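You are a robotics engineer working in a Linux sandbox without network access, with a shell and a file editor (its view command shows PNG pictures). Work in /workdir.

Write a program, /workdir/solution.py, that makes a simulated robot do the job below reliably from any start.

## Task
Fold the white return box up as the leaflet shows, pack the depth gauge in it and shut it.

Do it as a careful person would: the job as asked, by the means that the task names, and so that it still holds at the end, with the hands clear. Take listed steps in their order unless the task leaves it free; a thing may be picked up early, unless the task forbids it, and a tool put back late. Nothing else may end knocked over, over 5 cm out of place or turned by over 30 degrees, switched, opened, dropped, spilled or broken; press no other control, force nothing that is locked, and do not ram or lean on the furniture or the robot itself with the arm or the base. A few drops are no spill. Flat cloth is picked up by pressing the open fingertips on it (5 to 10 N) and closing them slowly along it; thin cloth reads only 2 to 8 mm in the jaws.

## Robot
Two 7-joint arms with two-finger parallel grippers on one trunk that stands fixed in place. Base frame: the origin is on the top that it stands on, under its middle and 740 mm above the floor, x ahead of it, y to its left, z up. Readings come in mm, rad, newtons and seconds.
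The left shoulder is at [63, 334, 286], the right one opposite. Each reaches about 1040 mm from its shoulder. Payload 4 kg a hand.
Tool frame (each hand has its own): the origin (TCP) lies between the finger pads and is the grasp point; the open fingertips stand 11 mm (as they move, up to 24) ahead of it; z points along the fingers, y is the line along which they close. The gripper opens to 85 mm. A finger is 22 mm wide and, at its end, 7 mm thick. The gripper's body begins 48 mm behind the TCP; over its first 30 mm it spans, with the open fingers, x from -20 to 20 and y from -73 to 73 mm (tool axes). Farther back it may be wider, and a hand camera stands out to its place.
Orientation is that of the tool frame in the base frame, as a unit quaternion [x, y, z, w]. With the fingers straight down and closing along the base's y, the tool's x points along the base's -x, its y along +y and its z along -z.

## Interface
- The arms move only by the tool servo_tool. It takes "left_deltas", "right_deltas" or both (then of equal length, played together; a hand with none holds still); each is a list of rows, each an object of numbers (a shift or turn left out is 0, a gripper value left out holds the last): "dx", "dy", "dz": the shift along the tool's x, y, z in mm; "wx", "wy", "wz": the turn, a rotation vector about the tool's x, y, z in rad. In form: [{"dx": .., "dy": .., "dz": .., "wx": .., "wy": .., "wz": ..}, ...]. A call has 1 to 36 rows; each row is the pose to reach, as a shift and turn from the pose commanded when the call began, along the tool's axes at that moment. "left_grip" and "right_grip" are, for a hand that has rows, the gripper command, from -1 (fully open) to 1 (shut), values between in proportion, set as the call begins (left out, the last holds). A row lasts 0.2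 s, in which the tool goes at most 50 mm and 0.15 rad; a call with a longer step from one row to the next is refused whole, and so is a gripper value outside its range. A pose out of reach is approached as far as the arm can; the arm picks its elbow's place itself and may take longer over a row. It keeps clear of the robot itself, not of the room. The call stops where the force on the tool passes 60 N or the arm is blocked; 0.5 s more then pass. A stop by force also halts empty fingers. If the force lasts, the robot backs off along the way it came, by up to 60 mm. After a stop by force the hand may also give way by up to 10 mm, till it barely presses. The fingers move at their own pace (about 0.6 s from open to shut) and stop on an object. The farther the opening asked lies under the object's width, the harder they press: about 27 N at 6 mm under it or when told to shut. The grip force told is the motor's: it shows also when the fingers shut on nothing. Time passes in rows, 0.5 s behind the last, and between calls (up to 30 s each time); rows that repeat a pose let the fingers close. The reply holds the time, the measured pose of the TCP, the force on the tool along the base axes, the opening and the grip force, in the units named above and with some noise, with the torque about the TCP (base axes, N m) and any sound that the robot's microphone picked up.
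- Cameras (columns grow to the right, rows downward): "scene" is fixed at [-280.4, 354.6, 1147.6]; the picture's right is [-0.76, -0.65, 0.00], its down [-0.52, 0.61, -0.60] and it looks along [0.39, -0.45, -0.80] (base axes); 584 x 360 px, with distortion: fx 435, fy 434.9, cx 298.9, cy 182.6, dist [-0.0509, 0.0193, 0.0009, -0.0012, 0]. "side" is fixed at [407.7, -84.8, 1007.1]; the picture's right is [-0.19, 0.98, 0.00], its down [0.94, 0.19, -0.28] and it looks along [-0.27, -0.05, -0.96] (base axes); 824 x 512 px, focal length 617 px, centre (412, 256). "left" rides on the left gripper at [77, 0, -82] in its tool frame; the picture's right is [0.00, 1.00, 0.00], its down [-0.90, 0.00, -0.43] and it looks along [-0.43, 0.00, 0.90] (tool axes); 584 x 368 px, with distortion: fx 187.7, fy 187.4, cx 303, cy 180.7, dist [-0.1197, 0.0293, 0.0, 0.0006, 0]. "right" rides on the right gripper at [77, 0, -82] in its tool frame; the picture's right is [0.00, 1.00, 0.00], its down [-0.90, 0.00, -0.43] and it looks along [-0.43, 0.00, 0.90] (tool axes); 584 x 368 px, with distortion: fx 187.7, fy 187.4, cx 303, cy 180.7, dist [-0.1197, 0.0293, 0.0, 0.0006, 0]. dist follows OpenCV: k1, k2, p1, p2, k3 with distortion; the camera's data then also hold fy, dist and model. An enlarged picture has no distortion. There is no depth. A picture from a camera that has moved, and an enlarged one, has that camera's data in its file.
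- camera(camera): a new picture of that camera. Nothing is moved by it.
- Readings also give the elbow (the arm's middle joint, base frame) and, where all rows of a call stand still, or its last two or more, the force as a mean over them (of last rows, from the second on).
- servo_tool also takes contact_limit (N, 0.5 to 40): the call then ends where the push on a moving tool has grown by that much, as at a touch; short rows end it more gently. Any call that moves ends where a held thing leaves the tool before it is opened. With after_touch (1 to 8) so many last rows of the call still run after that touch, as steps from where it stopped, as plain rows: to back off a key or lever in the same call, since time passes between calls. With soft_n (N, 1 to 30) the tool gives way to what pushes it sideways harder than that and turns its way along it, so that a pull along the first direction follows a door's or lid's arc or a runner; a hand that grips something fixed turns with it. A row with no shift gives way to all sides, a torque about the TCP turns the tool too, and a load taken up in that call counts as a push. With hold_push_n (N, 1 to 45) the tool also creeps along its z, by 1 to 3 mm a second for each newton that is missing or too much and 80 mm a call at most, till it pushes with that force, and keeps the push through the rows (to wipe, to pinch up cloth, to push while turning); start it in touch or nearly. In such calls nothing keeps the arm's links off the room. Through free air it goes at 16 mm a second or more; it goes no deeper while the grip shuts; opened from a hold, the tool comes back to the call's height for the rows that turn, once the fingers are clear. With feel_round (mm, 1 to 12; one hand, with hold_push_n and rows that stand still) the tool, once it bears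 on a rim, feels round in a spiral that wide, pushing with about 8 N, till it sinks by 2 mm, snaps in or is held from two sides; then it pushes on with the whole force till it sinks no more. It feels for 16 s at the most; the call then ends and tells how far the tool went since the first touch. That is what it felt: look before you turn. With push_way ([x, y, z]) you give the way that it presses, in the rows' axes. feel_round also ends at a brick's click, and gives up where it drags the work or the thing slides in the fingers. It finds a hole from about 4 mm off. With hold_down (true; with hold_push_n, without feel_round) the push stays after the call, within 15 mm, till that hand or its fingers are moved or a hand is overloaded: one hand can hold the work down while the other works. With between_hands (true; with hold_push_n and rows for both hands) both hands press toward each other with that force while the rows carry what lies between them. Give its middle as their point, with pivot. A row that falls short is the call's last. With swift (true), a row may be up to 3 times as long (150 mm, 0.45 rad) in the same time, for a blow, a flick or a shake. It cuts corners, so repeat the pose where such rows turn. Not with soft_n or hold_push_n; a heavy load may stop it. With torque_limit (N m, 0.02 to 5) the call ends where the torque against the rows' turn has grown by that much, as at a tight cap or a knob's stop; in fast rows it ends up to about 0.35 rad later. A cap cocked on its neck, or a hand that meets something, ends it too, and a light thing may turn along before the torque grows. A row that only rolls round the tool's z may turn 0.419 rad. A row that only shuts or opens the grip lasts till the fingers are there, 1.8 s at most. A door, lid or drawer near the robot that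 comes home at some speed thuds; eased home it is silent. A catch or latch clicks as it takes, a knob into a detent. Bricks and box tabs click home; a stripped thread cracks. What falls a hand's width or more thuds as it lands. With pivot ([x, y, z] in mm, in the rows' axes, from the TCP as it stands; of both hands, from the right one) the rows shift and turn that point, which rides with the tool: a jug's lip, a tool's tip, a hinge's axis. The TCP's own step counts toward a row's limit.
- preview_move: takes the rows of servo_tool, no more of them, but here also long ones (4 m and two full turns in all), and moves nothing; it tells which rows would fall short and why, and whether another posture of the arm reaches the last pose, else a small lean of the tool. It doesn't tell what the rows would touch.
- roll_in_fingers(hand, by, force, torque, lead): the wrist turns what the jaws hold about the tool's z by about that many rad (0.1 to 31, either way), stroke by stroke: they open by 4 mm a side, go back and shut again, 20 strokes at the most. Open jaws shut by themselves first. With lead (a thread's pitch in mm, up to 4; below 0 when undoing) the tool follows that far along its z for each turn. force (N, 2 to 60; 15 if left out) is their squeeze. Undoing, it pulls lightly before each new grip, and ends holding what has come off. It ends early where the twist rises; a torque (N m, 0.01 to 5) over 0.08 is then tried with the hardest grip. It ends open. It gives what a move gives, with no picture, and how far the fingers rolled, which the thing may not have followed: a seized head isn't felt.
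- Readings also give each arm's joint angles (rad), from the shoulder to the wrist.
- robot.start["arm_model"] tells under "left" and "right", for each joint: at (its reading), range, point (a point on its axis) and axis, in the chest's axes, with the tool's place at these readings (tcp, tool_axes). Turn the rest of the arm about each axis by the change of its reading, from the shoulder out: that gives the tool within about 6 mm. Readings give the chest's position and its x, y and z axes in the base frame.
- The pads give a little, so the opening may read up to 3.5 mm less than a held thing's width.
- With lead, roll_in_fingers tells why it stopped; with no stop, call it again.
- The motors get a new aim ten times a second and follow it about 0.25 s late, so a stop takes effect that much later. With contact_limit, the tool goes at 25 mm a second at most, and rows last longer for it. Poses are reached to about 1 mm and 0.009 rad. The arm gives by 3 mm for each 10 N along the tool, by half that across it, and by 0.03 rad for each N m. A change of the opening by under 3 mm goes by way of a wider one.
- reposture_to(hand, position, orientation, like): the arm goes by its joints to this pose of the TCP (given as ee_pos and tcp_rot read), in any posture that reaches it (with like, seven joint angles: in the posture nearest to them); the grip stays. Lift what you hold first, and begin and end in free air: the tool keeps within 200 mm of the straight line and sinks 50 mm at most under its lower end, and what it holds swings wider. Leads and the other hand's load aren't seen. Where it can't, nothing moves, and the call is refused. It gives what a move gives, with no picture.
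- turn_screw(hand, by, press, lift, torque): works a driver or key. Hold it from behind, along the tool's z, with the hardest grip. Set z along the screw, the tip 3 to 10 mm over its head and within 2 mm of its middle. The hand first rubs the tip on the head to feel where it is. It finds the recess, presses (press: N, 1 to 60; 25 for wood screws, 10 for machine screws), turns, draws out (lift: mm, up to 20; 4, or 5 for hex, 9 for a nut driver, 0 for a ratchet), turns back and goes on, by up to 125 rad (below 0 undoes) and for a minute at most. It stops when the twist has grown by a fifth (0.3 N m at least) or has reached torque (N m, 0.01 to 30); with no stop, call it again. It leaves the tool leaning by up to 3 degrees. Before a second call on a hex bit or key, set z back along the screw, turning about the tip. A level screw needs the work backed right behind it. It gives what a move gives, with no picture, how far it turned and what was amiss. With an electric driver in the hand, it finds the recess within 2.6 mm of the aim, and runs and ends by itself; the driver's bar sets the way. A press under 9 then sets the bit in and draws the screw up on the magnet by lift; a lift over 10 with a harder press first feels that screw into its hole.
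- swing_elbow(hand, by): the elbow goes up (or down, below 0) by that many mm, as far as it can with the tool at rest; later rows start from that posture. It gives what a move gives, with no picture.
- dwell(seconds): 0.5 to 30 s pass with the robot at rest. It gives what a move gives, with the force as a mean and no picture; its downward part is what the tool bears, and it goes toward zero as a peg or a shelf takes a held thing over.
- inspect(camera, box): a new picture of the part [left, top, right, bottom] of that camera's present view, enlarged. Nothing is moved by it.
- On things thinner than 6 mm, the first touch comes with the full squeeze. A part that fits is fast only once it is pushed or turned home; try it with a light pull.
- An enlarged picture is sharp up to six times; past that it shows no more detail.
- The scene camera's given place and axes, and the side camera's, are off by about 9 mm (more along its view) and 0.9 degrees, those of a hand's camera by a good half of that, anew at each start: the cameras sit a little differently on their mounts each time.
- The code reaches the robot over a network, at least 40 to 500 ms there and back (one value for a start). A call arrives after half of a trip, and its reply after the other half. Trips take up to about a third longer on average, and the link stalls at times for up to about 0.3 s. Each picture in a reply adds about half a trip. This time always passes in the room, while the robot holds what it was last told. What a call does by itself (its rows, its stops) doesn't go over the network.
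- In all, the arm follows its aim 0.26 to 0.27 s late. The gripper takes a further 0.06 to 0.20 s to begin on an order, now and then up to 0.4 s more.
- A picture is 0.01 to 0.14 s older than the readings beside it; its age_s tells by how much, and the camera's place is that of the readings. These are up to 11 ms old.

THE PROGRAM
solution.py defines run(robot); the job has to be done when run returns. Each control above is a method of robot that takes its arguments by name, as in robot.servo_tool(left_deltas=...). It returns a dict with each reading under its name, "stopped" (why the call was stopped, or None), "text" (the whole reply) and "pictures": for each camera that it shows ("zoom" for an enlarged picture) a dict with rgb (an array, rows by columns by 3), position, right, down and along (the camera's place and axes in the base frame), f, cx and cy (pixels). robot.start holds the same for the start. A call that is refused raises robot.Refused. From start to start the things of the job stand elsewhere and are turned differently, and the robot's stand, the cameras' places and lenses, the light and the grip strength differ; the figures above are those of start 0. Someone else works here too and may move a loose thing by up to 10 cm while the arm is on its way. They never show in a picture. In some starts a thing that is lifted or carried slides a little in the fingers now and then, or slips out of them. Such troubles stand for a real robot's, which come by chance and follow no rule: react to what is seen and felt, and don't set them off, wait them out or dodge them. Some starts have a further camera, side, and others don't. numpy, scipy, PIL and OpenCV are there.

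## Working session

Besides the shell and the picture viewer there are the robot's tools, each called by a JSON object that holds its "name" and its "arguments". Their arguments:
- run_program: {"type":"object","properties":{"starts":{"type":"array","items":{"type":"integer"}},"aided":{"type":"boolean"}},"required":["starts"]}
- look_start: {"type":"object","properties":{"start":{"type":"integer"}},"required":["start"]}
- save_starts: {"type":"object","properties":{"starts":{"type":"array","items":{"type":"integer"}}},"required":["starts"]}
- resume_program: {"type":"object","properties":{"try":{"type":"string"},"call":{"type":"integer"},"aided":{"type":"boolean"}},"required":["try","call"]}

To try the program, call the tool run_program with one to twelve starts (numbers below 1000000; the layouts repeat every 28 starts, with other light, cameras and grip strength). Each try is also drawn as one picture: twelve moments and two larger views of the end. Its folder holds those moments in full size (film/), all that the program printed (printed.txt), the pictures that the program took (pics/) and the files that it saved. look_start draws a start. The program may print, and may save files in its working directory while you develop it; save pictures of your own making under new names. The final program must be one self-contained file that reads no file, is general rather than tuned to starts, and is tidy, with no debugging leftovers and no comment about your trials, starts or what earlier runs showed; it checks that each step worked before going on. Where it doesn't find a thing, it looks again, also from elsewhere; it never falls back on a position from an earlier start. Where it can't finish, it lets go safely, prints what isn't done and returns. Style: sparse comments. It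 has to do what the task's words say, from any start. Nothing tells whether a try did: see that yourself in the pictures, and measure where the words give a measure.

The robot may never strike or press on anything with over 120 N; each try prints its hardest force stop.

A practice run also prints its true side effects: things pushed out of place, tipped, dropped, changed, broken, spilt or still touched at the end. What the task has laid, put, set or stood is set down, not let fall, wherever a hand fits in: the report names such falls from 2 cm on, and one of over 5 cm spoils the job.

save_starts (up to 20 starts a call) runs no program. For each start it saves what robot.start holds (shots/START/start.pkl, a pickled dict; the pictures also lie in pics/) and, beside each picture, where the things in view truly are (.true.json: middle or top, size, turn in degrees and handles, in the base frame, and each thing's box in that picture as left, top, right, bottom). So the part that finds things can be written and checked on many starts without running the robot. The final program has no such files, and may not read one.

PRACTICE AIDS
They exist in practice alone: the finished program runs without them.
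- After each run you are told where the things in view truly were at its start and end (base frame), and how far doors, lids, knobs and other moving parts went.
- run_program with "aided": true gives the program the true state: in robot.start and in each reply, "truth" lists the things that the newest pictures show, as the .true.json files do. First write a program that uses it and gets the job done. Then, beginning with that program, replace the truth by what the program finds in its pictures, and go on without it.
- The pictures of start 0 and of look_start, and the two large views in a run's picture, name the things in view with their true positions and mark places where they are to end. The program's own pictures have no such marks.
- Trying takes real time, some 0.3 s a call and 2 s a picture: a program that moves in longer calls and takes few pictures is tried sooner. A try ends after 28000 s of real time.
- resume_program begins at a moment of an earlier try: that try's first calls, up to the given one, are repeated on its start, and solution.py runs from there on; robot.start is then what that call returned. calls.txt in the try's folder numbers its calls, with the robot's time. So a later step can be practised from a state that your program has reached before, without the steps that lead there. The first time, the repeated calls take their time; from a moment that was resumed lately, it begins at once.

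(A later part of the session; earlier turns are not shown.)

```bash
cd /workdir; for s in 27 10 0 8; do echo "== $s"; grep "^wings" runs/072_start$s/probe.txt | head -24 | cut -c6-200; done
```

```text
== 27
 17 p158 l -83,24,40 o0 F -2,-0,9 r 39,72,129 o85 F -0,1,0 | 2,-1 1 bac 77 lid 20 fla 70 lw 59 rw 58 ls 89 rs 88
 17 p159 l -85,23,39 o0 F -2,0,7 r 55,50,115 o85 F -0,1,1 | 3,-2 -0 bac 87 lid 24 fla 70 lw 56 rw 58 ls 89 rs 88
 17 p160 l -88,23,38 o0 F -2,-1,8 r 50,57,115 o85 F 1,2,1 | 5,-7 -3 bac 85 lid 22 fla 70 lw 69 rw 58 ls 89 rs 88
 17 p161 l -92,21,37 o0 F -2,-2,8 r 52,42,104 o85 F -1,1,1 | 7,-12 -7 bac 86 lid 25 fla 70 lw 64 rw 58 ls 88 rs 88
 17 p162 l -93,22,37 o0 F -4,-1,5 r 32,41,104 o85 F 7,-0,3 | 6,-13 -7 bac 86 lid 27 fla 70 lw 68 rw 99 ls 88 rs 88
 17 p163 l -92,21,37 o0 F -4,-0,6 r 35,24,91 o85 F 7,-1,4 | 4,-12 -7 bac 91 lid 36 fla 70 lw 77 rw 98 ls 89 rs 88
 17 p164 l -92,21,37 o0 F -5,-0,6 r 35,15,76 o85 F 6,-2,4 | 4,-12 -7 bac 91 lid 50 fla 70 lw 85 rw 96 ls 89 rs 88
 17 p165 l -91,23,37 o0 F -2,-0,5 r 37,21,82 o85 F 1,1,3 | 6,-13 -7 bac 91 lid 55 fla 70 lw 86 rw 85 ls 89 rs 88
 17 p166 l -130,18,61 o0 F -1,-0,-0 r 36,22,81 o85 F 1,0,2 | 7,-13 -8 bac 91 lid 56 fla 70 lw 86 rw 85 ls 89 rs 88
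 17 p167 l -130,18,61 o0 F -0,1,0 r 33,35,98 o85 F -0,-0,0 | 7,-13 -8 bac 90 lid 53 fla 70 lw 86 rw 85 ls 89 rs 88
== 10
 16 p130 l -40,72,131 o85 F -1,1,1 r 82,23,42 o0 F 3,1,10 | 1,-0 0 bac 77 lid 20 fla 69 lw 56 rw 65 ls 88 rs 88
 16 p131 l -53,53,116 o85 F 0,1,2 r 84,22,40 o0 F 2,-1,7 | -1,-3 2 bac 85 lid 24 fla 69 lw 56 rw 59 ls 88 rs 88
 16 p132 l -50,58,116 o85 F -1,2,1 r 87,22,39 o0 F 2,-2,8 | -3,-6 4 bac 84 lid 24 fla 69 lw 56 rw 75 ls 88 rs 88
 16 p133 l -58,37,105 o85 F -0,2,2 r 87,21,39 o0 F 2,-2,9 | -3,-7 5 bac 89 lid 23 fla 69 lw 56 rw 79 ls 88 rs 88
 16 p134 l -33,34,106 o85 F -4,0,2 r 89,22,39 o0 F 3,-1,7 | -3,-7 5 bac 89 lid 25 fla 69 lw 96 rw 82 ls 88 rs 88
 16 p135 l -36,19,91 o85 F -4,2,1 r 87,22,39 o0 F 2,-1,8 | -2,-7 5 bac 91 lid 38 fla 69 lw 97 rw 89 ls 88 rs 88
 16 p136 l -35,10,78 o85 F -4,-0,3 r 87,22,39 o0 F 2,-1,8 | -2,-7 5 bac 91 lid 50 fla 69 lw 98 rw 94 ls 88 rs 88
 16 p137 l -40,16,83 o86 F -0,1,3 r 87,23,39 o0 F 1,-1,8 | -2,-8 5 bac 91 lid 57 fla 69 lw 85 rw 94 ls 88 rs 88
 16 p138 l -34,22,82 o85 F -1,0,2 r 130,18,61 o0 F 0,0,1 | -8,-13 8 bac 91 lid 56 fla 69 lw 85 rw 85 ls 88 rs 88
 16 p139 l -32,36,99 o85 F 1,-1,0 r 130,18,61 o0 F 0,1,0 | -8,-13 8 bac 90 lid 52 fla 69 lw 84 rw 84 ls 88 rs 88
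== 0
 17 p146 l 40,71,131 o85 F 0,1,0 r -82,19,41 o0 F -1,1,9 | -1,2 -0 bac 77 lid 20 fla 68 lw 58 rw 60 ls 89 rs 88
 17 p147 l 57,48,116 o85 F -1,1,1 r -83,18,40 o0 F -2,0,7 | 0,1 -1 bac 87 lid 24 fla 68 lw 56 rw 60 ls 89 rs 88
 17 p148 l 50,57,116 o85 F 1,1,1 r -87,18,39 o0 F -1,-0,6 | 3,-5 -5 bac 85 lid 24 fla 68 lw 71 rw 60 ls 89 rs 88
 17 p149 l 52,45,105 o85 F 0,1,1 r -91,16,38 o0 F -0,-1,3 | 6,-11 -10 bac 87 lid 24 fla 68 lw 61 rw 60 ls 88 rs 88
 17 p150 l 35,44,105 o87 F 9,2,3 r -89,16,38 o0 F -7,-2,1 | 1,-12 -10 bac 86 lid 25 fla 68 lw 66 rw 96 ls 91 rs 88
 17 p151 l 37,29,92 o86 F 5,-1,4 r -86,18,38 o0 F -4,-1,3 | -2,-14 -11 bac 89 lid 37 fla 68 lw 87 rw 92 ls 92 rs 88
 17 p152 l 37,21,79 o86 F 5,-2,5 r -87,18,38 o0 F -6,-1,6 | -2,-14 -11 bac 91 lid 47 fla 68 lw 94 rw 90 ls 92 rs 88
 17 p153 l 36,30,86 o86 F -2,3,6 r -88,18,38 o0 F -1,0,4 | 1,-15 -12 bac 91 lid 49 fla 68 lw 92 rw 59 ls 92 rs 88
 17 p154 l 34,31,84 o86 F 0,1,4 r -129,9,61 o0 F 0,-0,0 | 4,-17 -13 bac 91 lid 50 fla 68 lw 89 rw 56 ls 92 rs 88
 17 p155 l 31,47,99 o85 F 0,-0,0 r -129,12,61 o0 F 0,0,-1 | 3,-20 -13 bac 88 lid 39 fla 68 lw 58 rw 54 ls 92 rs 88
 18 p162 l 38,76,130 o85 F 1,1,-0 r -81,28,41 o0 F -2,0,11 | 1,-3 -0 bac 67 lid 32 fla 68 lw 58 rw 54 ls 92 rs 88
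 18 p163 l 52,55,115 o85 F 1,1,1 r -84,27,39 o0 F -1,-1,3 | 3,-5 -2 bac 75 lid 38 fla 68 lw 52 rw 54 ls 92 rs 88
 18 p164 l 39,66,115 o85 F 0,0,-0 r -92,27,37 o0 F -1,1,3 | 9,-12 -7 bac 73 lid 35 fla 68 lw 60 rw 54 ls 92 rs 88
 18 p165 l 46,53,104 o85 F 1,0,-0 r -96,27,36 o0 F -0,0,0 | 10,-18 -10 bac 75 lid 35 fla 68 lw 55 rw 55 ls 92 rs 88
 18 p166 l 35,57,105 o86 F 14,2,3 r -92,28,35 o0 F -12,-1,0 | -1,-23 -12 bac 73 lid 36 fla 68 lw 60 rw 93 ls 92 rs 88
 18 p167 l 39,40,93 o86 F 13,-0,8 r -92,24,34 o0 F -13,-1,0 | -3,-21 -14 bac 70 lid 58 fla 68 lw 63 rw 92 ls 92 rs 88
 18 p168 l 39,32,86 o86 F 19,4,22 r -98,24,33 o0 F -23,-1,-2 | -1,-23 -14 bac 73 lid 62 fla 68 lw 48 rw 89 ls 88 rs 88
 19 p183 l 41,74,131 o85 F 1,-0,1 r -81,23,40 o0 F -1,-0,9 | 0,-2 0 bac 63 lid 37 fla 68 lw 58 rw 61 ls 92 rs 89
 19 p184 l 54,53,115 o85 F -0,0,0 r -83,22,39 o0 F -2,-1,5 | 2,-5 -2 bac 70 lid 45 fla 68 lw 53 rw 61 ls 92 rs 89
 19 p185 l 41,62,115 o85 F -0,0,-0 r -92,20,38 o0 F -0,0,-0 | 10,-10 -6 bac 70 lid 42 fla 68 lw 60 rw 61 ls 92 rs 89
 19 p186 l 48,41,105 o85 F 0,1,-0 r -94,20,38 o0 F -0,1,-0 | 12,-11 -7 bac 74 lid 43 fla 68 lw 58 rw 61 ls 92 rs 89
 19 p187 l 35,44,105 o86 F 9,2,2 r -89,20,38 o0 F -7,-1,0 | 2,-15 -9 bac 72 lid 44 fla 68 lw 68 rw 98 ls 92 rs 89
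 19 p188 l 36,30,92 o86 F 5,-0,3 r -86,20,39 o0 F -5,-2,2 | 0,-16 -10 bac 73 lid 56 fla 68 lw 88 rw 94 ls 92 rs 89
 19 p189 l 36,29,88 o86 F 14,11,27 r -86,20,38 o0 F -7,-3,1 | -1,-17 -10 bac 75 lid 56 fla 68 lw 88 rw 95 ls 92 rs 89
== 8
 15 p153 l 38,71,131 o85 F -1,0,0 r -81,21,42 o0 F -2,-1,10 | 0,2 -1 bac 78 lid 19 fla 68 lw 60 rw 62 ls 89 rs 89
 15 p154 l 51,51,115 o85 F -0,1,1 r -85,21,39 o0 F -1,-0,5 | 3,-1 -3 bac 86 lid 24 fla 68 lw 52 rw 62 ls 89 rs 89
 15 p155 l 40,65,115 o85 F -0,0,0 r -91,23,38 o0 F -1,0,1 | 7,-11 -9 bac 84 lid 22 fla 68 lw 62 rw 62 ls 89 rs 89
 15 p156 l 46,83,105 o85 F -1,0,-0 r -96,60,38 o0 F 0,-0,-1 | 5,-50 -10 bac 72 lid 18 fla 68 lw 59 rw 62 ls 89 rs 89
 15 p157 l 38,82,105 o86 F 7,-0,3 r -86,64,37 o0 F -6,-0,-0 | -9,-54 -10 bac 68 lid 24 fla 68 lw 88 rw 85 ls 89 rs 89
 15 p158 l 37,69,92 o86 F 5,0,5 r -86,65,36 o0 F -6,-0,1 | -9,-55 -11 bac 69 lid 36 fla 68 lw 93 rw 86 ls 89 rs 89
 15 p159 l 37,60,78 o86 F 4,-1,5 r -88,63,37 o0 F -5,0,-3 | -8,-54 -12 bac 71 lid 47 fla 68 lw 92 rw 86 ls 89 rs 89
 15 p160 l 32,89,81 o85 F 1,0,0 r -93,84,37 o0 F -1,-0,-0 | -6,-77 -12 bac 72 lid 28 fla 68 lw 60 rw 62 ls 89 rs 89
 15 p161 l 34,96,82 o85 F 1,0,1 r -128,90,62 o0 F -0,-1,0 | -4,-86 -9 bac 68 lid 27 fla 68 lw 60 rw 62 ls 89 rs 89
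 15 p162 l 31,108,100 o85 F 0,0,1 r -128,90,62 o0 F 1,-0,1 | -4,-86 -9 bac 64 lid 26 fla 68 lw 60 rw 62 ls 89 rs 89
 16 p173 l 40,72,131 o85 F 1,1,0 r -81,23,42 o0 F -2,-1,10 | -0,-1 -0 bac 71 lid 28 fla 68 lw 60 rw 62 ls 89 rs 89
 16 p174 l 55,51,116 o85 F -0,1,1 r -84,21,40 o0 F -2,-0,5 | 2,-3 -2 bac 79 lid 34 fla 68 lw 56 rw 62 ls 89 rs 89
 16 p175 l 46,61,116 o85 F 0,-0,0 r -90,22,38 o0 F -0,0,1 | 6,-10 -6 bac 77 lid 32 fla 68 lw 64 rw 62 ls 89 rs 89
 16 p176 l 47,51,105 o85 F 0,1,-1 r -95,23,38 o0 F -0,1,0 | 9,-18 -10 bac 79 lid 31 fla 68 lw 59 rw 62 ls 89 rs 89
 16 p177 l 37,59,104 o86 F 8,2,2 r -87,29,39 o0 F -6,-1,1 | -5,-26 -12 bac 75 lid 32 fla 68 lw 73 rw 87 ls 90 rs 89
 16 p178 l 37,43,92 o85 F 2,1,3 r -85,29,39 o0 F -3,-1,2 | -7,-27 -13 bac 79 lid 43 fla 68 lw 91 rw 82 ls 92 rs 89
 16 p179 l 38,34,77 o85 F 2,0,3 r -85,29,39 o0 F -3,-1,2 | -7,-27 -13 bac 84 lid 50 fla 68 lw 100 rw 80 ls 92 rs 89
 16 p180 l 28,51,81 o85 F -0,0,2 r -98,32,38 o0 F -1,0,-1 | 3,-38 -17 bac 91 lid 42 fla 68 lw 63 rw 63 ls 92 rs 89
 16 p181 l 27,56,81 o85 F 1,0,1 r -135,27,62 o0 F -0,-1,0 | 3,-42 -17 bac 90 lid 40 fla 68 lw 60 rw 63 ls 92 rs 89
 16 p182 l 27,102,97 o85 F -0,-0,-1 r -134,73,62 o0 F 0,-0,0 | -3,-76 -12 bac 66 lid 29 fla 68 lw 60 rw 63 ls 92 rs 89
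 17 p193 l 41,73,129 o85 F -0,1,-0 r -81,21,40 o0 F -3,-1,8 | -1,-1 -1 bac 69 lid 30 fla 68 lw 60 rw 62 ls 92 rs 89
 17 p194 l 57,49,114 o85 F -1,1,0 r -83,22,39 o0 F -2,0,5 | 1,-2 -1 bac 79 lid 35 fla 68 lw 57 rw 62 ls 92 rs 89
 17 p195 l 49,58,115 o85 F 1,1,1 r -88,20,38 o0 F -3,1,6 | 5,-7 -5 bac 77 lid 34 fla 68 lw 69 rw 62 ls 92 rs 89
 17 p196 l 55,45,104 o85 F 0,1,-1 r -91,20,37 o0 F -0,0,2 | 6,-12 -8 bac 78 lid 35 fla 68 lw 61 rw 62 ls 92 rs 89
```

```bash
cd /workdir && ls runs | tr '\n' ' ' | cut -c1-2500; echo; ls runs/030* | head; ls dev | tr '\n' ' '; grep -il "wing" dev/* t?.py | head -30
```

```text
003_start6 003_start7 004_start8 005_start27 006_start27 007_start27 008_start27 009_start27 010_start27 011_start27 012_start27 013_start27 014_start27 015_start27 016_start27 017_start27 018_start27 019_start27 020_start27 021_start27 022_start27 023_start27 024_start27 025_start27 026_start27 027_start27 028_start27 029_start27 030_start27 031_start27 032_start27 033_start27 034_start27 035_start27 036_start27 037_start27 038_start27 039_start27 040_start27 041_start27 042_start27 043_start27 044_start27 045_start15 045_start2 046_start1 047_start15 047_start3 047_start6 048_start0 048_start14 048_start15 048_start16 048_start19 048_start2 048_start20 048_start22 048_start24 048_start6 048_start7 048_start8 049_start27 050_start2 050_start20 050_start24 051_start2 051_start20 051_start24 053_start2 054_start2 054_start20 054_start24 055_start20 056_start20 057_start20 058_start20 059_start20 060_start0 060_start16 060_start2 060_start20 060_start24 060_start27 061_start2 062_start0 062_start16 062_start2 062_start20 062_start24 062_start27 063_start20 064_start20 065_start20 066_start27 067_start27 068_start20 069_start20 070_start20 071_start20 072_start0 072_start10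 072_start12 072_start14 072_start15 072_start18 072_start22 072_start27 072_start3 072_start6 072_start7 072_start8 

calls.txt
film
film.png
pics
printed.txt
solution.py
z01_b.png
z02_b.png
z03_b.png
z04_b.png
d1.py d2.py e1.py e10.py e11.py e12.py e13.py e14.py e15.py e16.py e17.py e18.py e19.py e2.py e20.py e21.py e22.py e23.py e24.py e25.py e3.py e4.py e5.py e6.py e7.py e8.py e9.py lib0.py probe_hh.py x_roll.py dev/d1.py
dev/d2.py
dev/probe_hh.py
```

```bash
cd /workdir && for i in $(seq 18 43); do d=$(ls -d runs/0${i}_*); echo "== $d $(wc -l < $d/printed.txt)"; grep -o -i -E "(lw|rw|wing[a-z ]*)[ :=]+-?[0-9.]+" $d/printed.txt | awk '{print $NF}' | sort -n | uniq | tail -4 | tr '\n' ' '; echo; done; head -c 1500 runs/030_start27/printed.txt
```

```text
== runs/018_start27 22

== runs/019_start27 14

== runs/020_start27 24

== runs/021_start27 13

== runs/022_start27 29

== runs/023_start27 21
lw=158 lw=33 lw=90 lw=91 
== runs/024_start27 31
lw=90 lw=91 
== runs/025_start27 24
lw=90 lw=91 
== runs/026_start27 31
lw=90 
== runs/027_start27 34
lw=90 
== runs/028_start27 5
lw=90 
== runs/029_start27 19
lw=90 
== runs/030_start27 26
lw=60 lw=62 lw=64 lw=89 
== runs/031_start27 21

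== runs/032_start27 18
lw=90 
== runs/033_start27 49
lw=59 lw=62 lw=65 
== runs/034_start27 51
lw=70 lw=80 lw=82 lw=84 
== runs/035_start27 20
lw=62 lw=65 
== runs/036_start27 12
lw=70 lw=72 lw=84 lw=94 
== runs/037_start27 4
lw=104 lw=62 lw=65 lw=70 
== runs/038_start27 16
lw=65 lw=94 lw=95 lw=97 
== runs/039_start27 4
lw=62 lw=65 
== runs/040_start27 9
lw=62 lw=65 lw=98 lw=99 
== runs/041_start27 15
lw=76 lw=92 lw=94 lw=99 
== runs/042_start27 26
lw=84 lw=86 lw=89 lw=98 
== runs/043_start27 29
lw=86 
carry   t=226.4 | l err[ 0.8 -1.1  1.4] 0.1d F[ 0.1 -0.1 -0.3] o9.5  
    fw=89 iw=95 lbe=82 lfe=90 ls=88 rbe=82 rs=90 wt=84 [346.0, -3.0, 2.0] 90.0 0
press   t=237.7 | l err[-0.3 -0.3 11.1] 0.5d F[-0.8  1.4 31.6] o0.1  
   edge 30.3 r 20.8 z 0.1 [-14.1  -0.8   0.7] [-14.2   0.5   1.2] [-11.9   0.9   3. ]
    llw=62 [346.0, -3.0, 2.0] 90.0 0
press   t=265.6 | r err[ 0.3  1.4 10.3] 0.5d F[ 0.5 -3.2 32.4] o0.0  
   edge 31.5 r 21.7 z 0.0 [15.3 -5.2  7.4] [15.5 -0.8 -0.1] [15.2 -2.4  3.9]
    rlw=64 [344.0, -1.0, 2.0] 91.0 0
carry   t=302.7 | l err[0.1 0.3 1.4] 0.2d F[-0.  -0.2  0.5] o9.8  
    rfe=90 [273.0, 90.0, 2.0] 180.0 0
press   t=314.7 | l err[ 0.6 -1.1 10.4] 0.6d F[-3.5  3.8 30.4] o0.0  
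   edge 30.7 r 20.6 z 0.0 [-0.7 16.2  6.4] [-0.2 16.2  2.4] [-1.6  9.2  2.3]
    lid flap=70 [274.0, 90.0, 2.0] 180.0 0
press   t=341.2 | l err[ 0.6 -0.4 10.1] 0.4d F[-0.9 -2.8 25.2] o0.0  
grip    t=347.3 | r err[-1.3  1.1  0.9] 0.3d F[-1.2  0.6  2.1] o3.2  
w60     t=350.7 | r err[-0.1  0.4 -0. ] 0.3d F[-1.8  0.9 -5.9] o3.2  
    bw=56 lbe=86 llw=89 lid=4 rbe=86 [275.0, 91.0, 2.0] -180.0 0
    bw=25 lbe=82 llw=62 lid=-1 rbe=82 [275.0, 91.0, 1.0] -180.0 0
hold    t=364.8 | l err[0.3 0.5 4.8] 0.8d F[ 1.3  1.2 13.4] o0.0  
    bw=80 lbe=88 lid=9 rbe=89 [275.0, 92.0, 3.0] -180.0 1
lid20   t=377.5 | r err[ 0.  -1.1  0.3] 0.2d F[-0.7 -0.9  0.8] o0.0  
    bw=91 lbe=90 lid=18 [275.0, 92.0, 2.0] -180.0 1
lid40   t=379.8 | r err[-0.8 -0.   0.1] 0.2d F[ 0.5 -1.3  1.1] o0.0  
    lid=38 [275.0, 
```

```bash
cd /workdir && for i in 23 24 25 26 27 28 29; do echo "=== $i"; cat runs/0${i}_start27/printed.txt | cut -c1-170 | grep -i -E "lw|wing|lid" | head -24; done | head -130
```

```text
=== 23
    fw=89 iw=93 lbe=82 lfe=90 llw=33 ls=89 rbe=82 rs=90 wt=86 [346.0, 0.0, 2.0] 90.0 0
    fw=89 iw=93 lbe=82 lfe=90 llw=158 ls=89 rbe=82 rs=90 wt=86 [346.0, 0.0, 2.0] 90.0 0
    fw=89 iw=93 lbe=82 lfe=90 llw=91 ls=89 rbe=82 rs=90 wt=86 [346.0, 0.0, 2.0] 90.0 0
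    fw=89 iw=93 lbe=82 lfe=90 llw=91 ls=89 rbe=82 rlw=33 rs=90 wt=86 [343.0, 3.0, 2.0] 92.0 0
    fw=89 iw=93 lbe=82 lfe=90 llw=91 ls=89 rbe=82 rlw=156 rs=90 wt=86 [342.0, 5.0, 2.0] 93.0 0
    fw=89 iw=93 lbe=82 lfe=90 llw=91 ls=89 rbe=82 rlw=90 rs=90 wt=86 [342.0, 5.0, 2.0] 93.0 0
    fw=89 iw=94 lbe=82 lfe?=90 llw=91 ls=89 rbe=82 rfe=90 rlw=90 rs=90 wt=87 [271.0, 88.0, 2.0] 180.0 0
=== 24
    fw=89 iw=92 lbe=82 llw=91 ls=89 lid flap=44 rbe=82 rfe?=90 rlw=90 rs=89 wt=87 [272.0, 89.0, 2.0] 180.0 0
    fw=89 iw=92 lbe=82 llw=91 ls=89 lid flap=156 rbe=82 rfe?=90 rlw=90 rs=89 wt=87 [272.0, 89.0, 2.0] 180.0 0
    fw=89 iw=92 lbe=82 llw=91 ls=89 lid flap=90 rbe=82 rfe?=90 rlw=90 rs=89 wt=87 [272.0, 89.0, 2.0] 180.0 0
    fw=89 iw=92 lbe=82 llw=91 ls=89 lid flap=90 rbe=82 rfe=90 rlw=90 rs=89 wt=87 [272.0, 90.0, 2.0] 180.0 0
    fw=89 iw=92 lbe=82 llw=91 ls=89 lid flap=90 rbe=82 rfe=90 rlw=90 rs=89 wt=87 [272.0, 120.0, 2.0] 180.0 0
    fw=89 iw=92 lbe=82 llw=91 ls=89 lid flap=90 rbe=82 rfe=90 rlw=90 rs=89 wt=87 [272.0, 120.0, 2.0] 180.0 0
lid20   t=410.2 | r err[-0.4  0.1  1.7] 0.2d F[ 0.2 -0.  -0.2] o0.0  
    fw=89 iw=92 lbe=82 llw=91 ls=89 lid flap=90 rbe=82 rfe=90 rlw=90 rs=89 wt=87 [272.0, 120.0, 2.0] 180.0 0
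lid40   t=412.6 | r err[ 0.  -0.7  2.9] 0.7d F[-0.1 -4.5  3.7] o0.0  
    fw=89 iw=92 lbe=82 llw=91 ls=89 lid flap=90 rbe=82 rfe=90 rlw=90 rs=89 wt=87 [272.0, 120.0, 2.0] 180.0 0
lid60   t=415.1 | r err[-0.3 -1.1 14.7] 4.6d F[ -1.3 -16.9  24.6] o0.0  
    fw=89 iw=92 lbe=82 llw=91 ls=89 lid flap=90 rbe=82 rfe=90 rlw=90 rs=89 wt=87 [272.0, 120.0, 2.0] 180.0 0
lid70   t=417.0 | r err[ 0.6  0.6 19.9] 5.2d F[ -0.8 -15.   31.5] o0.0  
    fw=89 iw=92 lbe=82 llw=91 ls=89 lid flap=90 rbe=82 rfe=90 rlw=90 rs=89 wt=87 [272.0, 120.0, 2.0] 180.0 0
lid80   t=418.9 | r err[ 1.7 -0.7 18.9] 5.4d F[  1.1 -17.7  31.8] o0.0  
    fw=89 iw=92 lbe=82 llw=91 ls=89 lid flap=90 rbe=82 rfe=90 rlw=90 rs=89 wt=87 [272.0, 120.0, 2.0] 180.0 0
lid90   t=420.6 | r err[ 1.7 -0.7 20. ] 7.3d F[  2.9 -18.7  30.4] o0.0 stopped in row 6 (left hand): the arm was blocked (hand on t 
    fw=89 iw=92 lbe=82 llw=91 ls=89 lid flap=90 rbe=82 rfe=90 rlw=90 rs=89 wt=87 [272.0, 120.0, 2.0] 180.0 0
lid92   t=422.5 | r err[ 1.7 -2.2 15.1] 3.2d F[ -0.3 -16.7  28.4] o0.0  
    fw=89 iw=92 lbe=82 llw=91 ls=89 lid flap=90 rbe=82 rfe=90 rlw=90 rs=89 wt=87 [272.0, 129.0, 2.0] -180.0 0
    fw=89 iw=92 lbe=82 llw=91 ls=89 lid flap=90 rbe=82 rfe=90 rlw=90 rs=89 wt=87 [272.0, 129.0, 2.0] -180.0 0
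    fw=89 iw=92 lbe=82 llw=91 ls=89 lid flap=90 rbe=82 rfe=90 rlw=90 rs=89 wt=87 [272.0, 129.0, 2.0] -180.0 0
=== 25
    fw=89 iw=92 lbe=82 lfe=90 llw=91 ls=89 lid flap=89 rbe=82 rfe=90 rlw=90 rs=89 wt=87 [272.0, 91.0, 2.0] 179.0 0
    lid=47 lid flap=96 [271.0, 97.0, 2.0] 179.0 0
    lid=35 lid flap=89 [271.0, 95.0, 2.0] 178.0 0
lid20   t=389.3 | r err[ 0.2 -0.6  0.1] 0.4d F[-0.1  0.1  0.1] o0.0  
lid40   t=391.6 | r err[ 0.6 -0.3  0.8] 0.4d F[ 0.   0.1 -0.2] o0.0  
lid60   t=393.9 | r err[-0.1 -0.2  0.6] 0.4d F[ 0.2  0.1 -0. ] o0.0  
lid70   t=395.9 | r err[ 0.7 -0.3  0.9] 0.4d F[0.1 0.1 0.1] o0.0  
lid80   t=397.8 | r err[ 0.5 -0.3  1.3] 0.4d F[ 0.2  0.1 -0.2] o0.0  
lid90   t=399.7 | r err[-0.1  0.1  0.7] 0.4d F[-0.1  0.  -0.3] o0.0  
lid92   t=401.2 | r err[-0.1  0.   1.4] 0.4d F[-0.1 -0.1  0.1] o0.0  
=== 26
    fw=89 iw=92 lbe=82 llw=90 ls=89 lid flap=89 rbe=82 rfe=90 rlw=90 rs=89 wt=87 [272.0, 91.0, 2.0] 180.0 0
    bw=36 lid=5 rbe=84 [272.0, 91.0, 2.0] -180.0 0
    bw=27 lbe=82 lid=1 rbe=82 [272.0, 91.0, 1.0] -180.0 0
    bw=42 lbe=84 lid=4 rbe=85 [272.0, 91.0, 2.0] -180.0 1
    bw=68 lbe=87 lid=9 rbe=88 [272.0, 91.0, 4.0] -180.0 2
lid20   t=391.8 | r err[  0.  -35.4   1. ] 13.9d F[ 0.3 -1.   0.4] o0.0  
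lid40   t=394.1 | r err[  1.  -33.5   7.3] 13.9d F[-0.2 -0.8  1.1] o0.0  
    bw=91 lbe=90 lid=18 rbe=90 [272.0, 91.0, 2.0] -180.0 1
lid60   t=396.4 | r err[  0.3 -28.3  11.8] 13.9d F[ 0.3 -1.4  1.5] o0.0  
    lid=39 [272.0, 91.0, 2.0] -180.0 0
lid70   t=398.3 | r err[  0.  -25.6  13.6] 13.9d F[-0.6 -1.2  1.3] o0.0  
    lid=48 [272.0, 91.0, 2.0] -180.0 0
lid80   t=400.2 | r err[  0.5 -21.4  14.2] 13.9d F[ 0.5 -0.6  1.1] o0.0  
    lid=62 [272.0, 91.0, 2.0] -180.0 0
lid90   t=402.1 | r err[  0.2 -19.5  19.8] 13.9d F[-1.4 -8.  11.7] o0.0  
    lid=70 [272.0, 91.0, 2.0] -180.0 0
lid92   t=403.6 | r err[  0.1 -23.2  23.6] 13.5d F[ -2.  -17.5  18.8] o0.0  
    lbe=110 lid flap=91 rbe=110 [272.0, 91.0, 3.0] -180.0 2
    bw=73 iw=90 lbe=88 lid=55 lid flap=89 rbe=88 wt=89 [272.0, 91.0, 2.0] -180.0 0
=== 27
    fw=89 iw=92 lbe=82 llw=90 ls=89 lid flap=89 rbe=82 rfe=90 rlw=90 rs=89 wt=87 [272.0, 91.0, 2.0] 180.0 0
    bw=36 lid=5 [272.0, 91.0, 1.0] -180.0 0
    bw=26 lbe=82 lid=0 rbe=82 [272.0, 91.0, 1.0] -180.0 0
    bw=53 lbe=86 lid=8 rbe=86 [272.0, 91.0, 2.0] -180.0 1
lid20   t=394.5 | r err[ 1.1  1.  -0.1] 0.2d F[ 0.1 -1.3  1.1] o0.0  
    bw=91 lid=18 [272.0, 91.0, 3.0] -180.0 1
lid40   t=396.8 | r err[ 1.5 -0.3  0.3] 0.2d F[-0.2 -0.9  1. ] o0.0  
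    lid=38 [272.0, 91.0, 3.0] -180.0 1
lid60   t=399.1 | r err[ 1.1 -0.1 -0.2] 0.2d F[ 0.4 -0.4  1.2] o0.0  
    lid=58 [272.0, 91.0, 2.0] -180.0 0
lid70   t=401.0 | r err[ 1.1 -0.   0.4] 0.2d F[ 0.9 -0.2  1. ] o0.0  
    lid=67 [272.0, 91.0, 2.0] -180.0 0
lid80   t=402.9 | r err[ 1.5 -1.7  6.4] 0.4d F[-1.9 -8.6 16.4] o0.0  
    iw=90 lid=73 wt=89 [272.0, 91.0, 2.0] -180.0 0
lid90   t=404.8 | r err[ 1.2 -3.5 20.5] 0.6d F[ -3.9 -21.6  44.5] o0.0  
    iw=85 lbe=109 lid flap=92 rbe=109 wt=94 [272.0, 92.0, 1.0] -180.0 0
lid92   t=406.1 | r err[ 1.8 -8.3 24.2] 0.8d F[ -4.9 -31.2  53. ] o0.0 stopped in row 4 (right hand): the force on the tool passed  
    lbe=94 lid flap=90 rbe=94 [273.0, 94.0, 2.0] -179.0 0
    bw=51 lbe=86 lid=42 rbe=86 [273.0, 94.0, 2.0] -179.0 0
=== 28
    bw=91 fw=89 iw=92 lbe=90 lfe=90 llw=90 ls=89 lid=58 lid flap=89 rbe=90 rlw=90 rs=89 wt=87 [272.0, 92.0, 2.0] -180.0 0
lid70   t=403.4 | r err[ 0.7 -1.7  6. ] 0.4d F[-0.2 -6.5 12.3] o0.0  
[ 0.3 -4.5 -0.2]    lid=64 lid flap=86 [272.0, 93.0, 2.0] -180.0 0
=== 29
lid73   t=403.6 | r err[-0.4 -0.1  1.2] 0.5d F[0.4 0.1 1.6] o0.0  
    bw=91 fw=89 iw=92 lbe=90 lfe=90 llw=90 ls=89 lid=71 lid flap=89 rbe=90 rlw=90 rs=89 wt=87 [272.0, 94.0, 2.0] -180.0 0
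[  0.2 -54.4  52.9]    lid flap=112 [272.0, 93.0, 2.0] -180.0 0
lid77   t=407.2 | r err[ 0.5 -1.   2.6] 0.5d F[-0.8 -2.7  4.4] o0.0  
[ 0.  -2.9 -1.4]    lid=74 lid flap=117 [272.0, 94.0, 2.0] -180.0 0
lid81   t=408.8 | r err[ 0.6 -0.7  4.5] 0.4d F[-0.5 -5.   9. ] o0.0  
[-0.5 -4.5 -5.6]    lid=76 lid flap=126 [273.0, 95.0, 2.0] -180.0 0
    lid=79 lid flap=96 [272.0, 95.0, 2.0] -180.0 0
lid86   t=412.6 | r err[0.7 0.1 0.9] 0.5d F[ 0.1 -0.1  0.8] o0.0  
    lid=84 lid flap=95 [273.0, 96.0, 2.0] -180.0 0
lid90   t=414.1 | r err[-0.1 -0.3  0.4] 0.5d F[0.1 0.1 0.9] o0.0  
    lid=89 lid flap=91 [273.0, 96.0, 2.0] -180.0 0
lid93   t=415.6 | r err[-0.3 -0.1  0.9] 0.5d F[ 0.1 -0.1  2.8] o0.0  
    lid=92 lid flap=89 [273.0, 96.0, 2.0] -180.0 0
    bw=64 lbe=87 lid=63 rbe=87 [274.0, 142.0, 2.0] -180.0 0
```

```bash
cd /workdir && for i in 31 32 33 34; do echo "=== $i"; cat runs/0${i}_start27/printed.txt | cut -c1-150 | head -50; done | head -140
```

```text
=== 31
  at 106.0 [-0.5  1.1  0.2] M 28
  at 126.6 [-0.9  0.9  1.3] M 37
  at 146.1 [1.1 1.1 1.8] M 53
fwd rest 89.1
back to 44.3 [ 0.4 -1.6  0.6] rest 69.6
back to 17.9 [ 0.6 -0.6  1.2] rest 45.8
back to 0.1 [-0.2  1.8  3.8] rest 23.2
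  at 23.2 [0.1 0.  0.1] M -2
fwd rest 23.2
  at 23.2 [-0.1  0.1  0.1] M -0
  at 23.2 [-0.1  0.1 -0. ] M 2
  at 23.2 [-0.2  0.1  0. ] M 1
fwd rest 23.2
back to 4.1 [-0.5 -0.1  0.7] rest 23.2
  at 23.2 [-0.1 -0.   0.1] M -3
  at 23.2 [-0.2  0.2  0. ] M 1
fwd rest 23.2
back to 0.0 [ 0.4 -0.9  3.3] rest 23.1
  at 23.1 [-0.1 -0.   0. ] M -0
  at 23.1 [ 0.2  0.1 -0.1] M 3
fwd rest 23.1
=== 32
    bw=91 fw=89 iw=92 lbe=90 llw=90 ls=89 lid=92 lid flap=89 rbe=90 rlw=90 rs=89 wt=87 [273.0, 96.0, 2.0] -180.0 0
[ 0.3 -7.3 39.3]
    bw=88 lid=89 [273.0, 96.0, 2.0] -180.0 0
443.5 [ 0.3 -7.4 46.4] [-0.14, -0.01, 0.8] None
469.1 [ 0.3 -7.4 46.4] [-0.01, 0.02, 0.86] None
494.6 [ 0.3 -7.4 46.4] [0.02, 0.01, 0.82] None
520.2 [ 0.3 -7.4 46.4] [-0.01, -0.01, 0.78] None
545.7 [ 0.3 -7.4 46.4] [0.05, -0.04, 0.86] None
571.2 [ 0.3 -7.4 46.4] [0.01, -0.02, 0.81] None
press   t=573.4 | r err[0.1 0.6 1.2] 0.4d F[-0.5  0.8  2.9] o0.0  
    lid=95 [273.0, 96.0, 2.0] -180.0 0
47 [ 0.3 -7.2 46.3] [-0.34, 0.17, 0.83]
    lid=90 [273.0, 96.0, 2.0] -180.0 0
55 [ 0.1 -7.2 55. ] [0.44, 0.08, 0.67]
    bw=86 lid=85 [273.0, 96.0, 2.0] -180.0 0
70 [ 0.5 -6.6 69.5] [-0.27, 0.08, 0.62]
    lid=77 [273.0, 98.0, 2.0] -180.0 0
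    bw=53 lbe=86 lid=58 rbe=86 [273.0, 108.0, 2.0] -180.0 0
=== 33
    bw?=33 fw=89 iw=94 lbe=82 lfe=90 llw=62 ls=89 lid flap=70 rbe=83 rfe=90 rlw=65 rs=89 wt=85 [273.0, 92.0, 2.0] -179.0 0
TEXT ['left hand out of reach, approached as far as the arm can: row 14 (row 14: joint 4 at its end (1 is at the shoulder); short by 35.0 mm and 0.0 r
transit t=384.5 | l err[ 1.   1.  34.8] 0.2d F[ 1.1  0.2 -0.3] o80.2  
TEXT ['left hand out of reach, approached as far as the arm can: row 1 (row 1: joint 4 at its end (1 is at the shoulder); short by 24.0 mm and 0.0 rad
        t=385.9 | l err[ 1.   0.5 79.8] 0.3d F[ 0.3 -0.4 -0.3] o80.2  
grip    t=387.8 | l err[ 1.   0.5 79.8] 0.3d F[ 0.  -0.1 -0.2] o44.4  
0.0
lift    t=389.2 | l err[ 1.2  1.4 78.1] 0.3d F[ 0.2  0.2 -0.2] o44.4  
weight [0.08, -0.07, 0.01]
down    t=402.3 | l err[ 1.1 -0.5 -0.8] 0.3d F[ 0.1 -0.2  0.9] o44.4  
empty [0.0, -0.07, 0.04]
     [273.0, 92.0, 2.0] -179.0 0
hold    t=418.3 | l err[ 0.6 -0.1  3.9] 0.6d F[ 1.4  0.2 10.1] o0.0  
    bw=84 lbe=89 lid=8 rbe=89 [273.0, 94.0, 2.0] -179.0 0
lid37   t=429.4 | r err[-1.2 -0.2  1.8] 0.2d F[ 0.3 -1.4  1. ] o85.1  
    bw=91 lid=32 [273.0, 94.0, 2.0] -179.0 0
    bw=66 lbe=87 lid=16 rbe=87 [265.0, 171.0, 3.0] -174.0 1
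TEXT ['left hand out of reach, approached as far as the arm can: row 3 (row 3: joint 4 at its end (1 is at the shoulder); short by 29.0 mm and 0.14 ra
round   t=432.3 | l err[104.7  45.3 -11. ] 79.0d F[0.1 0.5 0.1] o0.0  
TEXT ['left hand out of reach, approached as far as the arm can: row 1 (row 1: joint 4 at its end (1 is at the shoulder); short by 5.0 mm and 0.087 ra
tuck    t=433.1 | l err[ 57.5  40.6 -10.8] 79.0d F[ 1.2 -0.1  0.7] o0.0 | r err[  0.1 -85.    7.2] 17.5d F[-0.6 -0.4  0.3] o85.1  
     [263.0, 176.0, 3.0] -173.0 1
lid48   t=435.6 | l err[ 68.6  29.5 -14.9] 79.0d F[-0.3 -0.2 -0.4] o0.0 | r err[  6.  -85.    7.3] 17.2d F[ 0.3 -0.4  0.5] o85.1  
    bw=70 [263.0, 182.0, 2.0] -172.0 0
lid60   t=438.1 | l err[ 76.   17.  -17.2] 79.0d F[ 0.   0.4 -0.1] o0.0 | r err[ 12.1 -84.1   7.7] 17.4d F[ 0.4 -0.2  0.5] o85.1  
    bw=75 lid=18 [265.0, 187.0, 2.0] -172.0 0
lid70   t=440.2 | l err[ 79.    5.  -19.7] 79.0d F[0.2 0.  0. ] o0.0 | r err[ 16.5 -84.8   8.5] 17.4d F[-0.  -0.1 -0. ] o85.1  
     [267.0, 200.0, 2.0] -171.0 0
untuck  t=442.5 | l err[107.3  29.  -27.3] 79.0d F[0.  0.1 0.2] o0.0 | r err[ 17.4 -84.5   8. ] 17.6d F[-0.1  0.   0.4] o85.1  
    bw=71 [262.0, 223.0, 2.0] -175.0 0
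round   t=446.4 | l err[ 133.3 -188.6  -43.8] 79.0d F[ 1.2 -0.8 -0.9] o0.0  
tuck    t=458.4 | l err[-0.2 -0.1 -0.8] 0.1d F[0.2 0.5 0.5] o0.0  
    bw=46 lbe=85 lid=12 lid flap=64 rbe=85 rlw=59 [336.0, 295.0, 11.0] 122.0 12
lid80   t=464.1 | r err[  34.  -102.7   17.5] 17.6d F[0.3 0.  0.3] o85.1  
     [294.0, 371.0, 21.0] -165.0 5
away    t=470.9 | l err[ -3.2 -56.5  -1.4] 0.4d F[ 0.3 -0.2  0.2] o0.0  
    bw=43 [350.0, 421.0, 2.0] 158.0 0
TEXT ['right hand out of reach, approached as far as the arm can: row 1 (row 1: the arm would meet the other arm; short by 4.0 mm and 0.017 rad)']
lid86   t=475.0 | r err[  27.2 -209.3   26.1] 41.2d F[ 0.4 -0.7  0.5] o85.1  
    bw=41 [345.0, 440.0, 2.0] 160.0 0
TEXT ['right hand out of reach, approached as far as the arm can: row 1 (row 1: the arm would meet the other arm; short by 3.0 mm and 0.0 rad)']
lid92   t=475.9 | r err[  31.7 -230.1   34.4] 43.5d F[ 0.1 -0.5  0. ] o85.1  
     [345.0, 440.0, 2.0] 160.0 0
lid96   t=478.2 | r err[  31.9 -229.3   34.6] 43.8d F[ 0.4 -0.2  0.3] o85.1  
     [345.0, 440.0, 2.0] 159.0 0
90 [0.02, 0.09, 0.04]     [345.0, 440.0, 2.0] 159.0 0
80 [-0.04, 0.04, 0.02]     [345.0, 440.0, 2.0] 159.0 0
60 [0.0, 0.1, 0.07]     [345.0, 440.0, 2.0] 159.0 0
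     [345.0, 440.0, 2.0] 159.0 0
=== 34
    bw?=33 fw=89 iw=94 lbe=82 lfe=90 llw=62 ls=89 lid flap=70 rbe=83 rfe=90 rlw=65 rs=89 wt=85 [273.0, 92.0, 2.0] -179.0 0
grip    t=391.4 | r err[0.5 0.3 1. ] 0.2d F[ 0.1 -0.2  0.2] o52.0  
21.2
lift    t=392.5 | r err[ 1.9 -0.4  0.6] 0.1d F[-0.1 -0.2 -1. ] o52.0  
weight [-0.02, -0.01, -0.96]
down    t=403.5 | r err[ 0.8 -0.5  1. ] 0.5d F[-0.3 -0.  -1.4] o52.0  
empty [-0.04, 0.04, -0.09]
     [273.0, 92.0, 2.0] -179.0 0
hold    t=424.0 | l err[ 0.7 -0.1  3.6] 0.5d F[-1.3  0.8 10.7] o0.0  
    bw=84 lbe=89 lid=8 rbe=89 [274.0, 95.0, 2.0] -179.0 0
lid37   t=435.1 | r err[-0.9 -2.  -0.7] 0.3d F[ 0.3 -1.1  1.1] o85.3  
    bw=91 lid=32 [274.0, 95.0, 2.0] -179.0 0
    lid=25 [273.0, 106.0, 2.0] 180.0 0
round   t=441.2 | l err[1.6 1.9 1. ] 0.4d F[ 0.9 -0.2  1. ] o0.0  
TEXT ["left hand out of reach, approached as far as the arm can: row 7 (row 7: the arm would meet the robot's body; short by 6.0 mm and 0.0 rad)"]
tuck    t=443.2 | l err[-12.1  -1.4  -0.2] 0.3d F[-0.7  0.9 -0.3] o0.0 | r err[-0.8 -3.6  0.7] 1.7d F[1.6 0.  1.2] o85.3  
    bw=88 llw=65 lid=22 rlw=80 [265.0, 125.0, 2.0] -174.0 0
TEXT ['left hand out of reach, approached as far as the arm can: row 6 (row 6: joint 4 at its end (1 is at the shoulder); short by 3.0 mm and 0.0 rad)
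lid48   t=445.1 | l err[ -8.9 -12.2   8.3] 0.2d F[-0.4  0.3  0. ] o0.0 | r err[  1.6 -15.6   7.7] 2.7d F[ 1.7 -0.7  0.9] o85.3  
    bw=91 llw=67 lid=25 rlw=82 [258.0, 136.0, 2.0] -170.0 0
TEXT ['left hand out of reach, approached as far as the arm can: row 2 (row 2: joint 4 at its end (1 is at the shoulder); short by 4.0 mm and 0.0 rad)
lid60   t=446.3 | l err[ -0.8 -24.8  23.8] 0.3d F[-2.4  0.  -0.5] o0.0 | r err[  7.5 -30.9  20. ] 4.6d F[ 2.7 -1.1  2.4] o85.3  
    lid=27 rlw=84 [256.0, 140.0, 2.0] -169.0 0
TEXT ['left hand out of reach, approached as far as the arm can: row 1 (row 1: joint 4 at its end (1 is at the shoulder); short by 3.0 mm and 0.0 rad)
lid70   t=447.2 | l err[  1.5 -30.7  37.6] 0.2d F[-2.2  0.4  0.6] o0.0 | r err[ 10.1 -38.5  31.5] 5.1d F[ 2.7 -1.4  2.6] o85.3  
    llw=70 lid=29 [256.0, 140.0, 2.0] -169.0 0
untuck  t=449.5 | l err[  1.3 -31.   37.7] 0.3d F[-0.4 -0.4 -0.1] o0.0 | r err[  9.  -37.9  30.6] 4.6d F[ 0.  -0.5  0.5] o85.3  
    bw=83 llw=63 lid=20 rlw=65 [251.0, 166.0, 2.0] -171.0 0
TEXT ["left hand out of reach, approached as far as the arm can: row 3 (row 3: the arm would meet the robot's body; short by 21.0 mm and 0.087 rad)"]
round   t=451.3 | l err[-105.3 -139.8   81.4] 95.0d F[ 0.4 -0.4  0.8] o0.0  
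TEXT ['left hand out of reach, approached as far as the arm can: row 1 (row 1: joint 4 at its end (1 is at the shoulder); short by 4.0 mm and 0.035 ra
tuck    t=453.6 | l err[-101.9  -97.5   74.2] 87.4d F[-0.9  0.1  0.1] o0.0  
     [251.0, 166.0, 2.0] -171.0 0
lid80   t=456.7 | r err[ 10.4 -37.4  30. ] 4.8d F[ 0.4 -0.7  0.3] o85.3  
    bw=75 lid=18 [246.0, 216.0, 2.0] -172.0 0
away    t=461.2 | l err[-167.9 -186.2  108.7] 87.4d F[0.1 0.  0.2] o0.0  
     [246.0, 216.0, 2.0] -172.0 0
lid86   t=465.4 | r err[ 12.8 -36.9  30.3] 4.9d F[ 0.5 -0.3  0.2] o85.3  
     [238.0, 269.0, 2.0] -171.0 0
lid92   t=469.5 | r err[ 14.  -37.2  31.6] 4.9d F[-0.2 -0.1 -0.1] o85.3  
     [229.0, 321.0, 2.0] -170.0 0
lid96   t=473.6 | r err[ 15.  -36.   31.2] 4.7d F[-0.1 -0.5  0.6] o85.3  
    bw=78 lid flap=74 [220.0, 371.0, 2.0] -170.0 0
90 [0.03, -0.45, 0.07]    lid flap=70 [208.0, 421.0, 2.0] -168.0 0
TEXT ['right hand out of reach, approached as far as the arm can: row 14 (row 14: joint 4 at its end (1 is at the shoulder); short by 6.0 mm and 0.0 r
        t=486.5 | r err[ 15.6 -41.9  29.9] 5.1d F[ 0.2 -1.   0.9] o85.3  
80 [0.27, -0.43, 0.06]    bw=75 [196.0, 468.0, 2.0] -168.0 0
TEXT ['right hand out of reach, approached as far as the arm can: row 2 (row 2: joint 4 at its end (1 is at the shoulder); short by 5.0 mm and 0.0 rad
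```

```bash
cd /workdir && for s in 27 10 12 6; do echo "== $s"; grep "^flap" runs/072_start$s/probe.txt | head -18 | cut -c6-200; done
```

```text
== 27
 18 p172 l 1,-73,196 o0 F 0,0,0 r -0,1,72 o0 F 0,1,3 | -1,-3 0 bac 91 lid 63 fla 70 lw 86 rw 86 ls 89 rs 88
 18 p175 l 2,-54,61 o0 F -1,-2,-0 r -0,1,72 o0 F -0,3,0 | 0,1 0 bac 90 lid 64 fla 110 lw 86 rw 86 ls 89 rs 88
 18 p176 l 3,-103,73 o0 F 0,0,-0 r -1,-5,62 o0 F 1,2,3 | -1,-0 0 bac 91 lid 75 fla 97 lw 87 rw 86 ls 89 rs 88
 18 p177 l 3,-102,73 o0 F 0,-0,0 r -1,-6,57 o0 F -1,0,3 | -1,-1 0 bac 91 lid 80 fla 96 lw 87 rw 86 ls 89 rs 88
 18 p178 l 3,-101,73 o0 F -0,0,0 r -0,-7,46 o0 F -1,-0,5 | -1,-2 0 bac 91 lid 91 fla 90 lw 87 rw 87 ls 89 rs 89
 18 p179 l 3,-101,73 o0 F 1,-1,1 r 0,-4,60 o0 F -0,-1,1 | -1,-2 0 bac 90 lid 91 fla 90 lw 87 rw 87 ls 89 rs 89
== 10
 17 p144 l 1,-1,72 o0 F -0,0,3 r 0,-74,197 o0 F -0,-0,0 | -0,1 0 bac 91 lid 65 fla 69 lw 86 rw 86 ls 88 rs 88
 17 p147 l 1,-1,71 o0 F 0,1,2 r -1,-56,60 o0 F -0,-2,-0 | -1,1 0 bac 90 lid 66 fla 105 lw 86 rw 86 ls 88 rs 88
 17 p148 l 1,-6,61 o0 F -0,1,3 r -2,-106,73 o0 F 0,-0,-0 | -1,1 0 bac 91 lid 76 fla 97 lw 86 rw 86 ls 88 rs 88
 17 p149 l 1,-7,56 o0 F -0,0,3 r -2,-106,73 o0 F -0,-0,0 | -1,1 0 bac 91 lid 81 fla 96 lw 86 rw 86 ls 88 rs 88
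 17 p150 l 1,-7,45 o0 F 0,3,6 r -2,-105,73 o0 F 0,0,0 | -1,0 0 bac 91 lid 92 fla 89 lw 87 rw 87 ls 89 rs 89
 17 p151 l 1,-6,58 o0 F -1,0,-1 r -2,-105,73 o0 F -1,-0,1 | -1,0 0 bac 91 lid 92 fla 88 lw 87 rw 87 ls 89 rs 89
== 12
 15 p158 l -2,-76,194 o0 F 0,0,-0 r 1,1,70 o0 F -1,0,3 | -0,-1 0 bac 91 lid 65 fla 71 lw 86 rw 86 ls 88 rs 88
 15 p161 l 2,-54,59 o0 F -1,-3,1 r 0,1,70 o0 F 1,2,2 | 0,-0 -0 bac 90 lid 66 fla 110 lw 86 rw 86 ls 88 rs 88
 15 p162 l -1,-104,72 o0 F -0,-0,0 r -1,-5,59 o0 F -0,1,3 | 1,-1 1 bac 91 lid 77 fla 97 lw 86 rw 86 ls 88 rs 88
 15 p163 l 0,-104,72 o0 F 0,0,-0 r 0,-4,56 o0 F 1,-1,4 | -0,-1 1 bac 90 lid 81 fla 96 lw 86 rw 86 ls 88 rs 88
 15 p164 l 0,-104,72 o0 F 0,-0,-0 r -0,-6,44 o0 F -1,2,7 | -0,-1 1 bac 91 lid 93 fla 88 lw 87 rw 87 ls 89 rs 89
 15 p165 l 0,-104,72 o0 F -0,-0,-0 r -0,-5,57 o0 F 1,-0,0 | -0,-1 1 bac 91 lid 93 fla 88 lw 87 rw 87 ls 89 rs 89
== 6
 16 p157 l 1,-0,73 o0 F -1,1,3 r 1,-74,194 o0 F -0,0,0 | -1,-1 0 bac 91 lid 64 fla 62 lw 86 rw 86 ls 89 rs 89
 16 p160 l 0,1,72 o0 F -0,3,2 r 0,-56,61 o0 F 0,-4,0 | 0,2 0 bac 90 lid 65 fla 102 lw 86 rw 86 ls 89 rs 89
 16 p161 l -0,-6,63 o0 F 1,2,4 r 0,-106,73 o0 F 0,-0,0 | -1,2 0 bac 91 lid 74 fla 94 lw 86 rw 86 ls 89 rs 89
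 16 p162 l -0,-5,63 o0 F 2,4,10 r 1,-105,73 o0 F 0,-0,0 | -1,0 0 bac 91 lid 74 fla 94 lw 86 rw 86 ls 89 rs 89
 16 p163 l -0,-6,63 o0 F 3,7,23 r 3,-102,73 o0 F 0,0,-0 | -3,-3 0 bac 91 lid 74 fla 94 lw 86 rw 86 ls 89 rs 89
 16 p164 l -0,-4,63 o0 F -1,-1,5 r 3,-102,73 o0 F 0,1,0 | -3,-3 0 bac 88 lid 77 fla 90 lw 86 rw 86 ls 89 rs 89
 17 p169 l 1,-4,63 o0 F 0,0,0 r 1,-74,195 o0 F -0,-0,-0 | -0,1 -0 bac 88 lid 77 fla 90 lw 86 rw 86 ls 89 rs 89
 17 p172 l 0,-6,64 o0 F 0,2,2 r -0,-60,51 o0 F -1,-2,-0 | -1,4 -0 bac 87 lid 78 fla 89 lw 86 rw 86 ls 89 rs 89
 17 p173 l 1,-6,63 o0 F -1,2,5 r 1,-107,73 o0 F 0,-0,0 | -1,4 -0 bac 87 lid 78 fla 89 lw 86 rw 86 ls 89 rs 89
 17 p174 l 1,-6,64 o0 F 1,4,9 r 1,-105,73 o0 F -0,0,0 | -1,1 -0 bac 87 lid 78 fla 89 lw 86 rw 86 ls 89 rs 89
 17 p175 l 0,-9,64 o0 F 4,7,23 r 1,-104,73 o0 F -0,0,0 | -1,-0 -0 bac 91 lid 74 fla 94 lw 86 rw 86 ls 89 rs 89
 17 p176 l -0,-6,64 o0 F -1,1,5 r 1,-104,73 o0 F 1,-0,-0 | -1,-0 -0 bac 87 lid 78 fla 89 lw 86 rw 86 ls 89 rs 89
 18 p181 l 1,-4,63 o0 F 0,1,2 r 1,-75,195 o0 F 0,0,0 | 0,1 -0 bac 87 lid 78 fla 89 lw 86 rw 86 ls 89 rs 89
 18 p184 l 1,-3,63 o0 F 0,3,2 r 1,-60,51 o0 F -0,-3,-1 | -1,2 -0 bac 86 lid 78 fla 89 lw 86 rw 86 ls 89 rs 89
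 18 p185 l -0,-5,63 o0 F 0,3,4 r 1,-106,72 o0 F -0,0,-0 | -0,1 -0 bac 86 lid 78 fla 88 lw 86 rw 86 ls 89 rs 89
 18 p186 l 0,-5,63 o0 F 2,5,10 r 1,-104,72 o0 F 0,0,-0 | -1,0 -0 bac 87 lid 78 fla 89 lw 86 rw 86 ls 89 rs 89
 18 p187 l 0,-8,63 o0 F 4,6,24 r 2,-102,72 o0 F 0,-0,0 | -2,-2 -0 bac 91 lid 74 fla 94 lw 86 rw 86 ls 89 rs 89
 18 p188 l 0,-5,63 o0 F -1,1,6 r 2,-102,72 o0 F -0,-0,-0 | -2,-2 -0 bac 86 lid 80 fla 87 lw 86 rw 86 ls 89 rs 89
```

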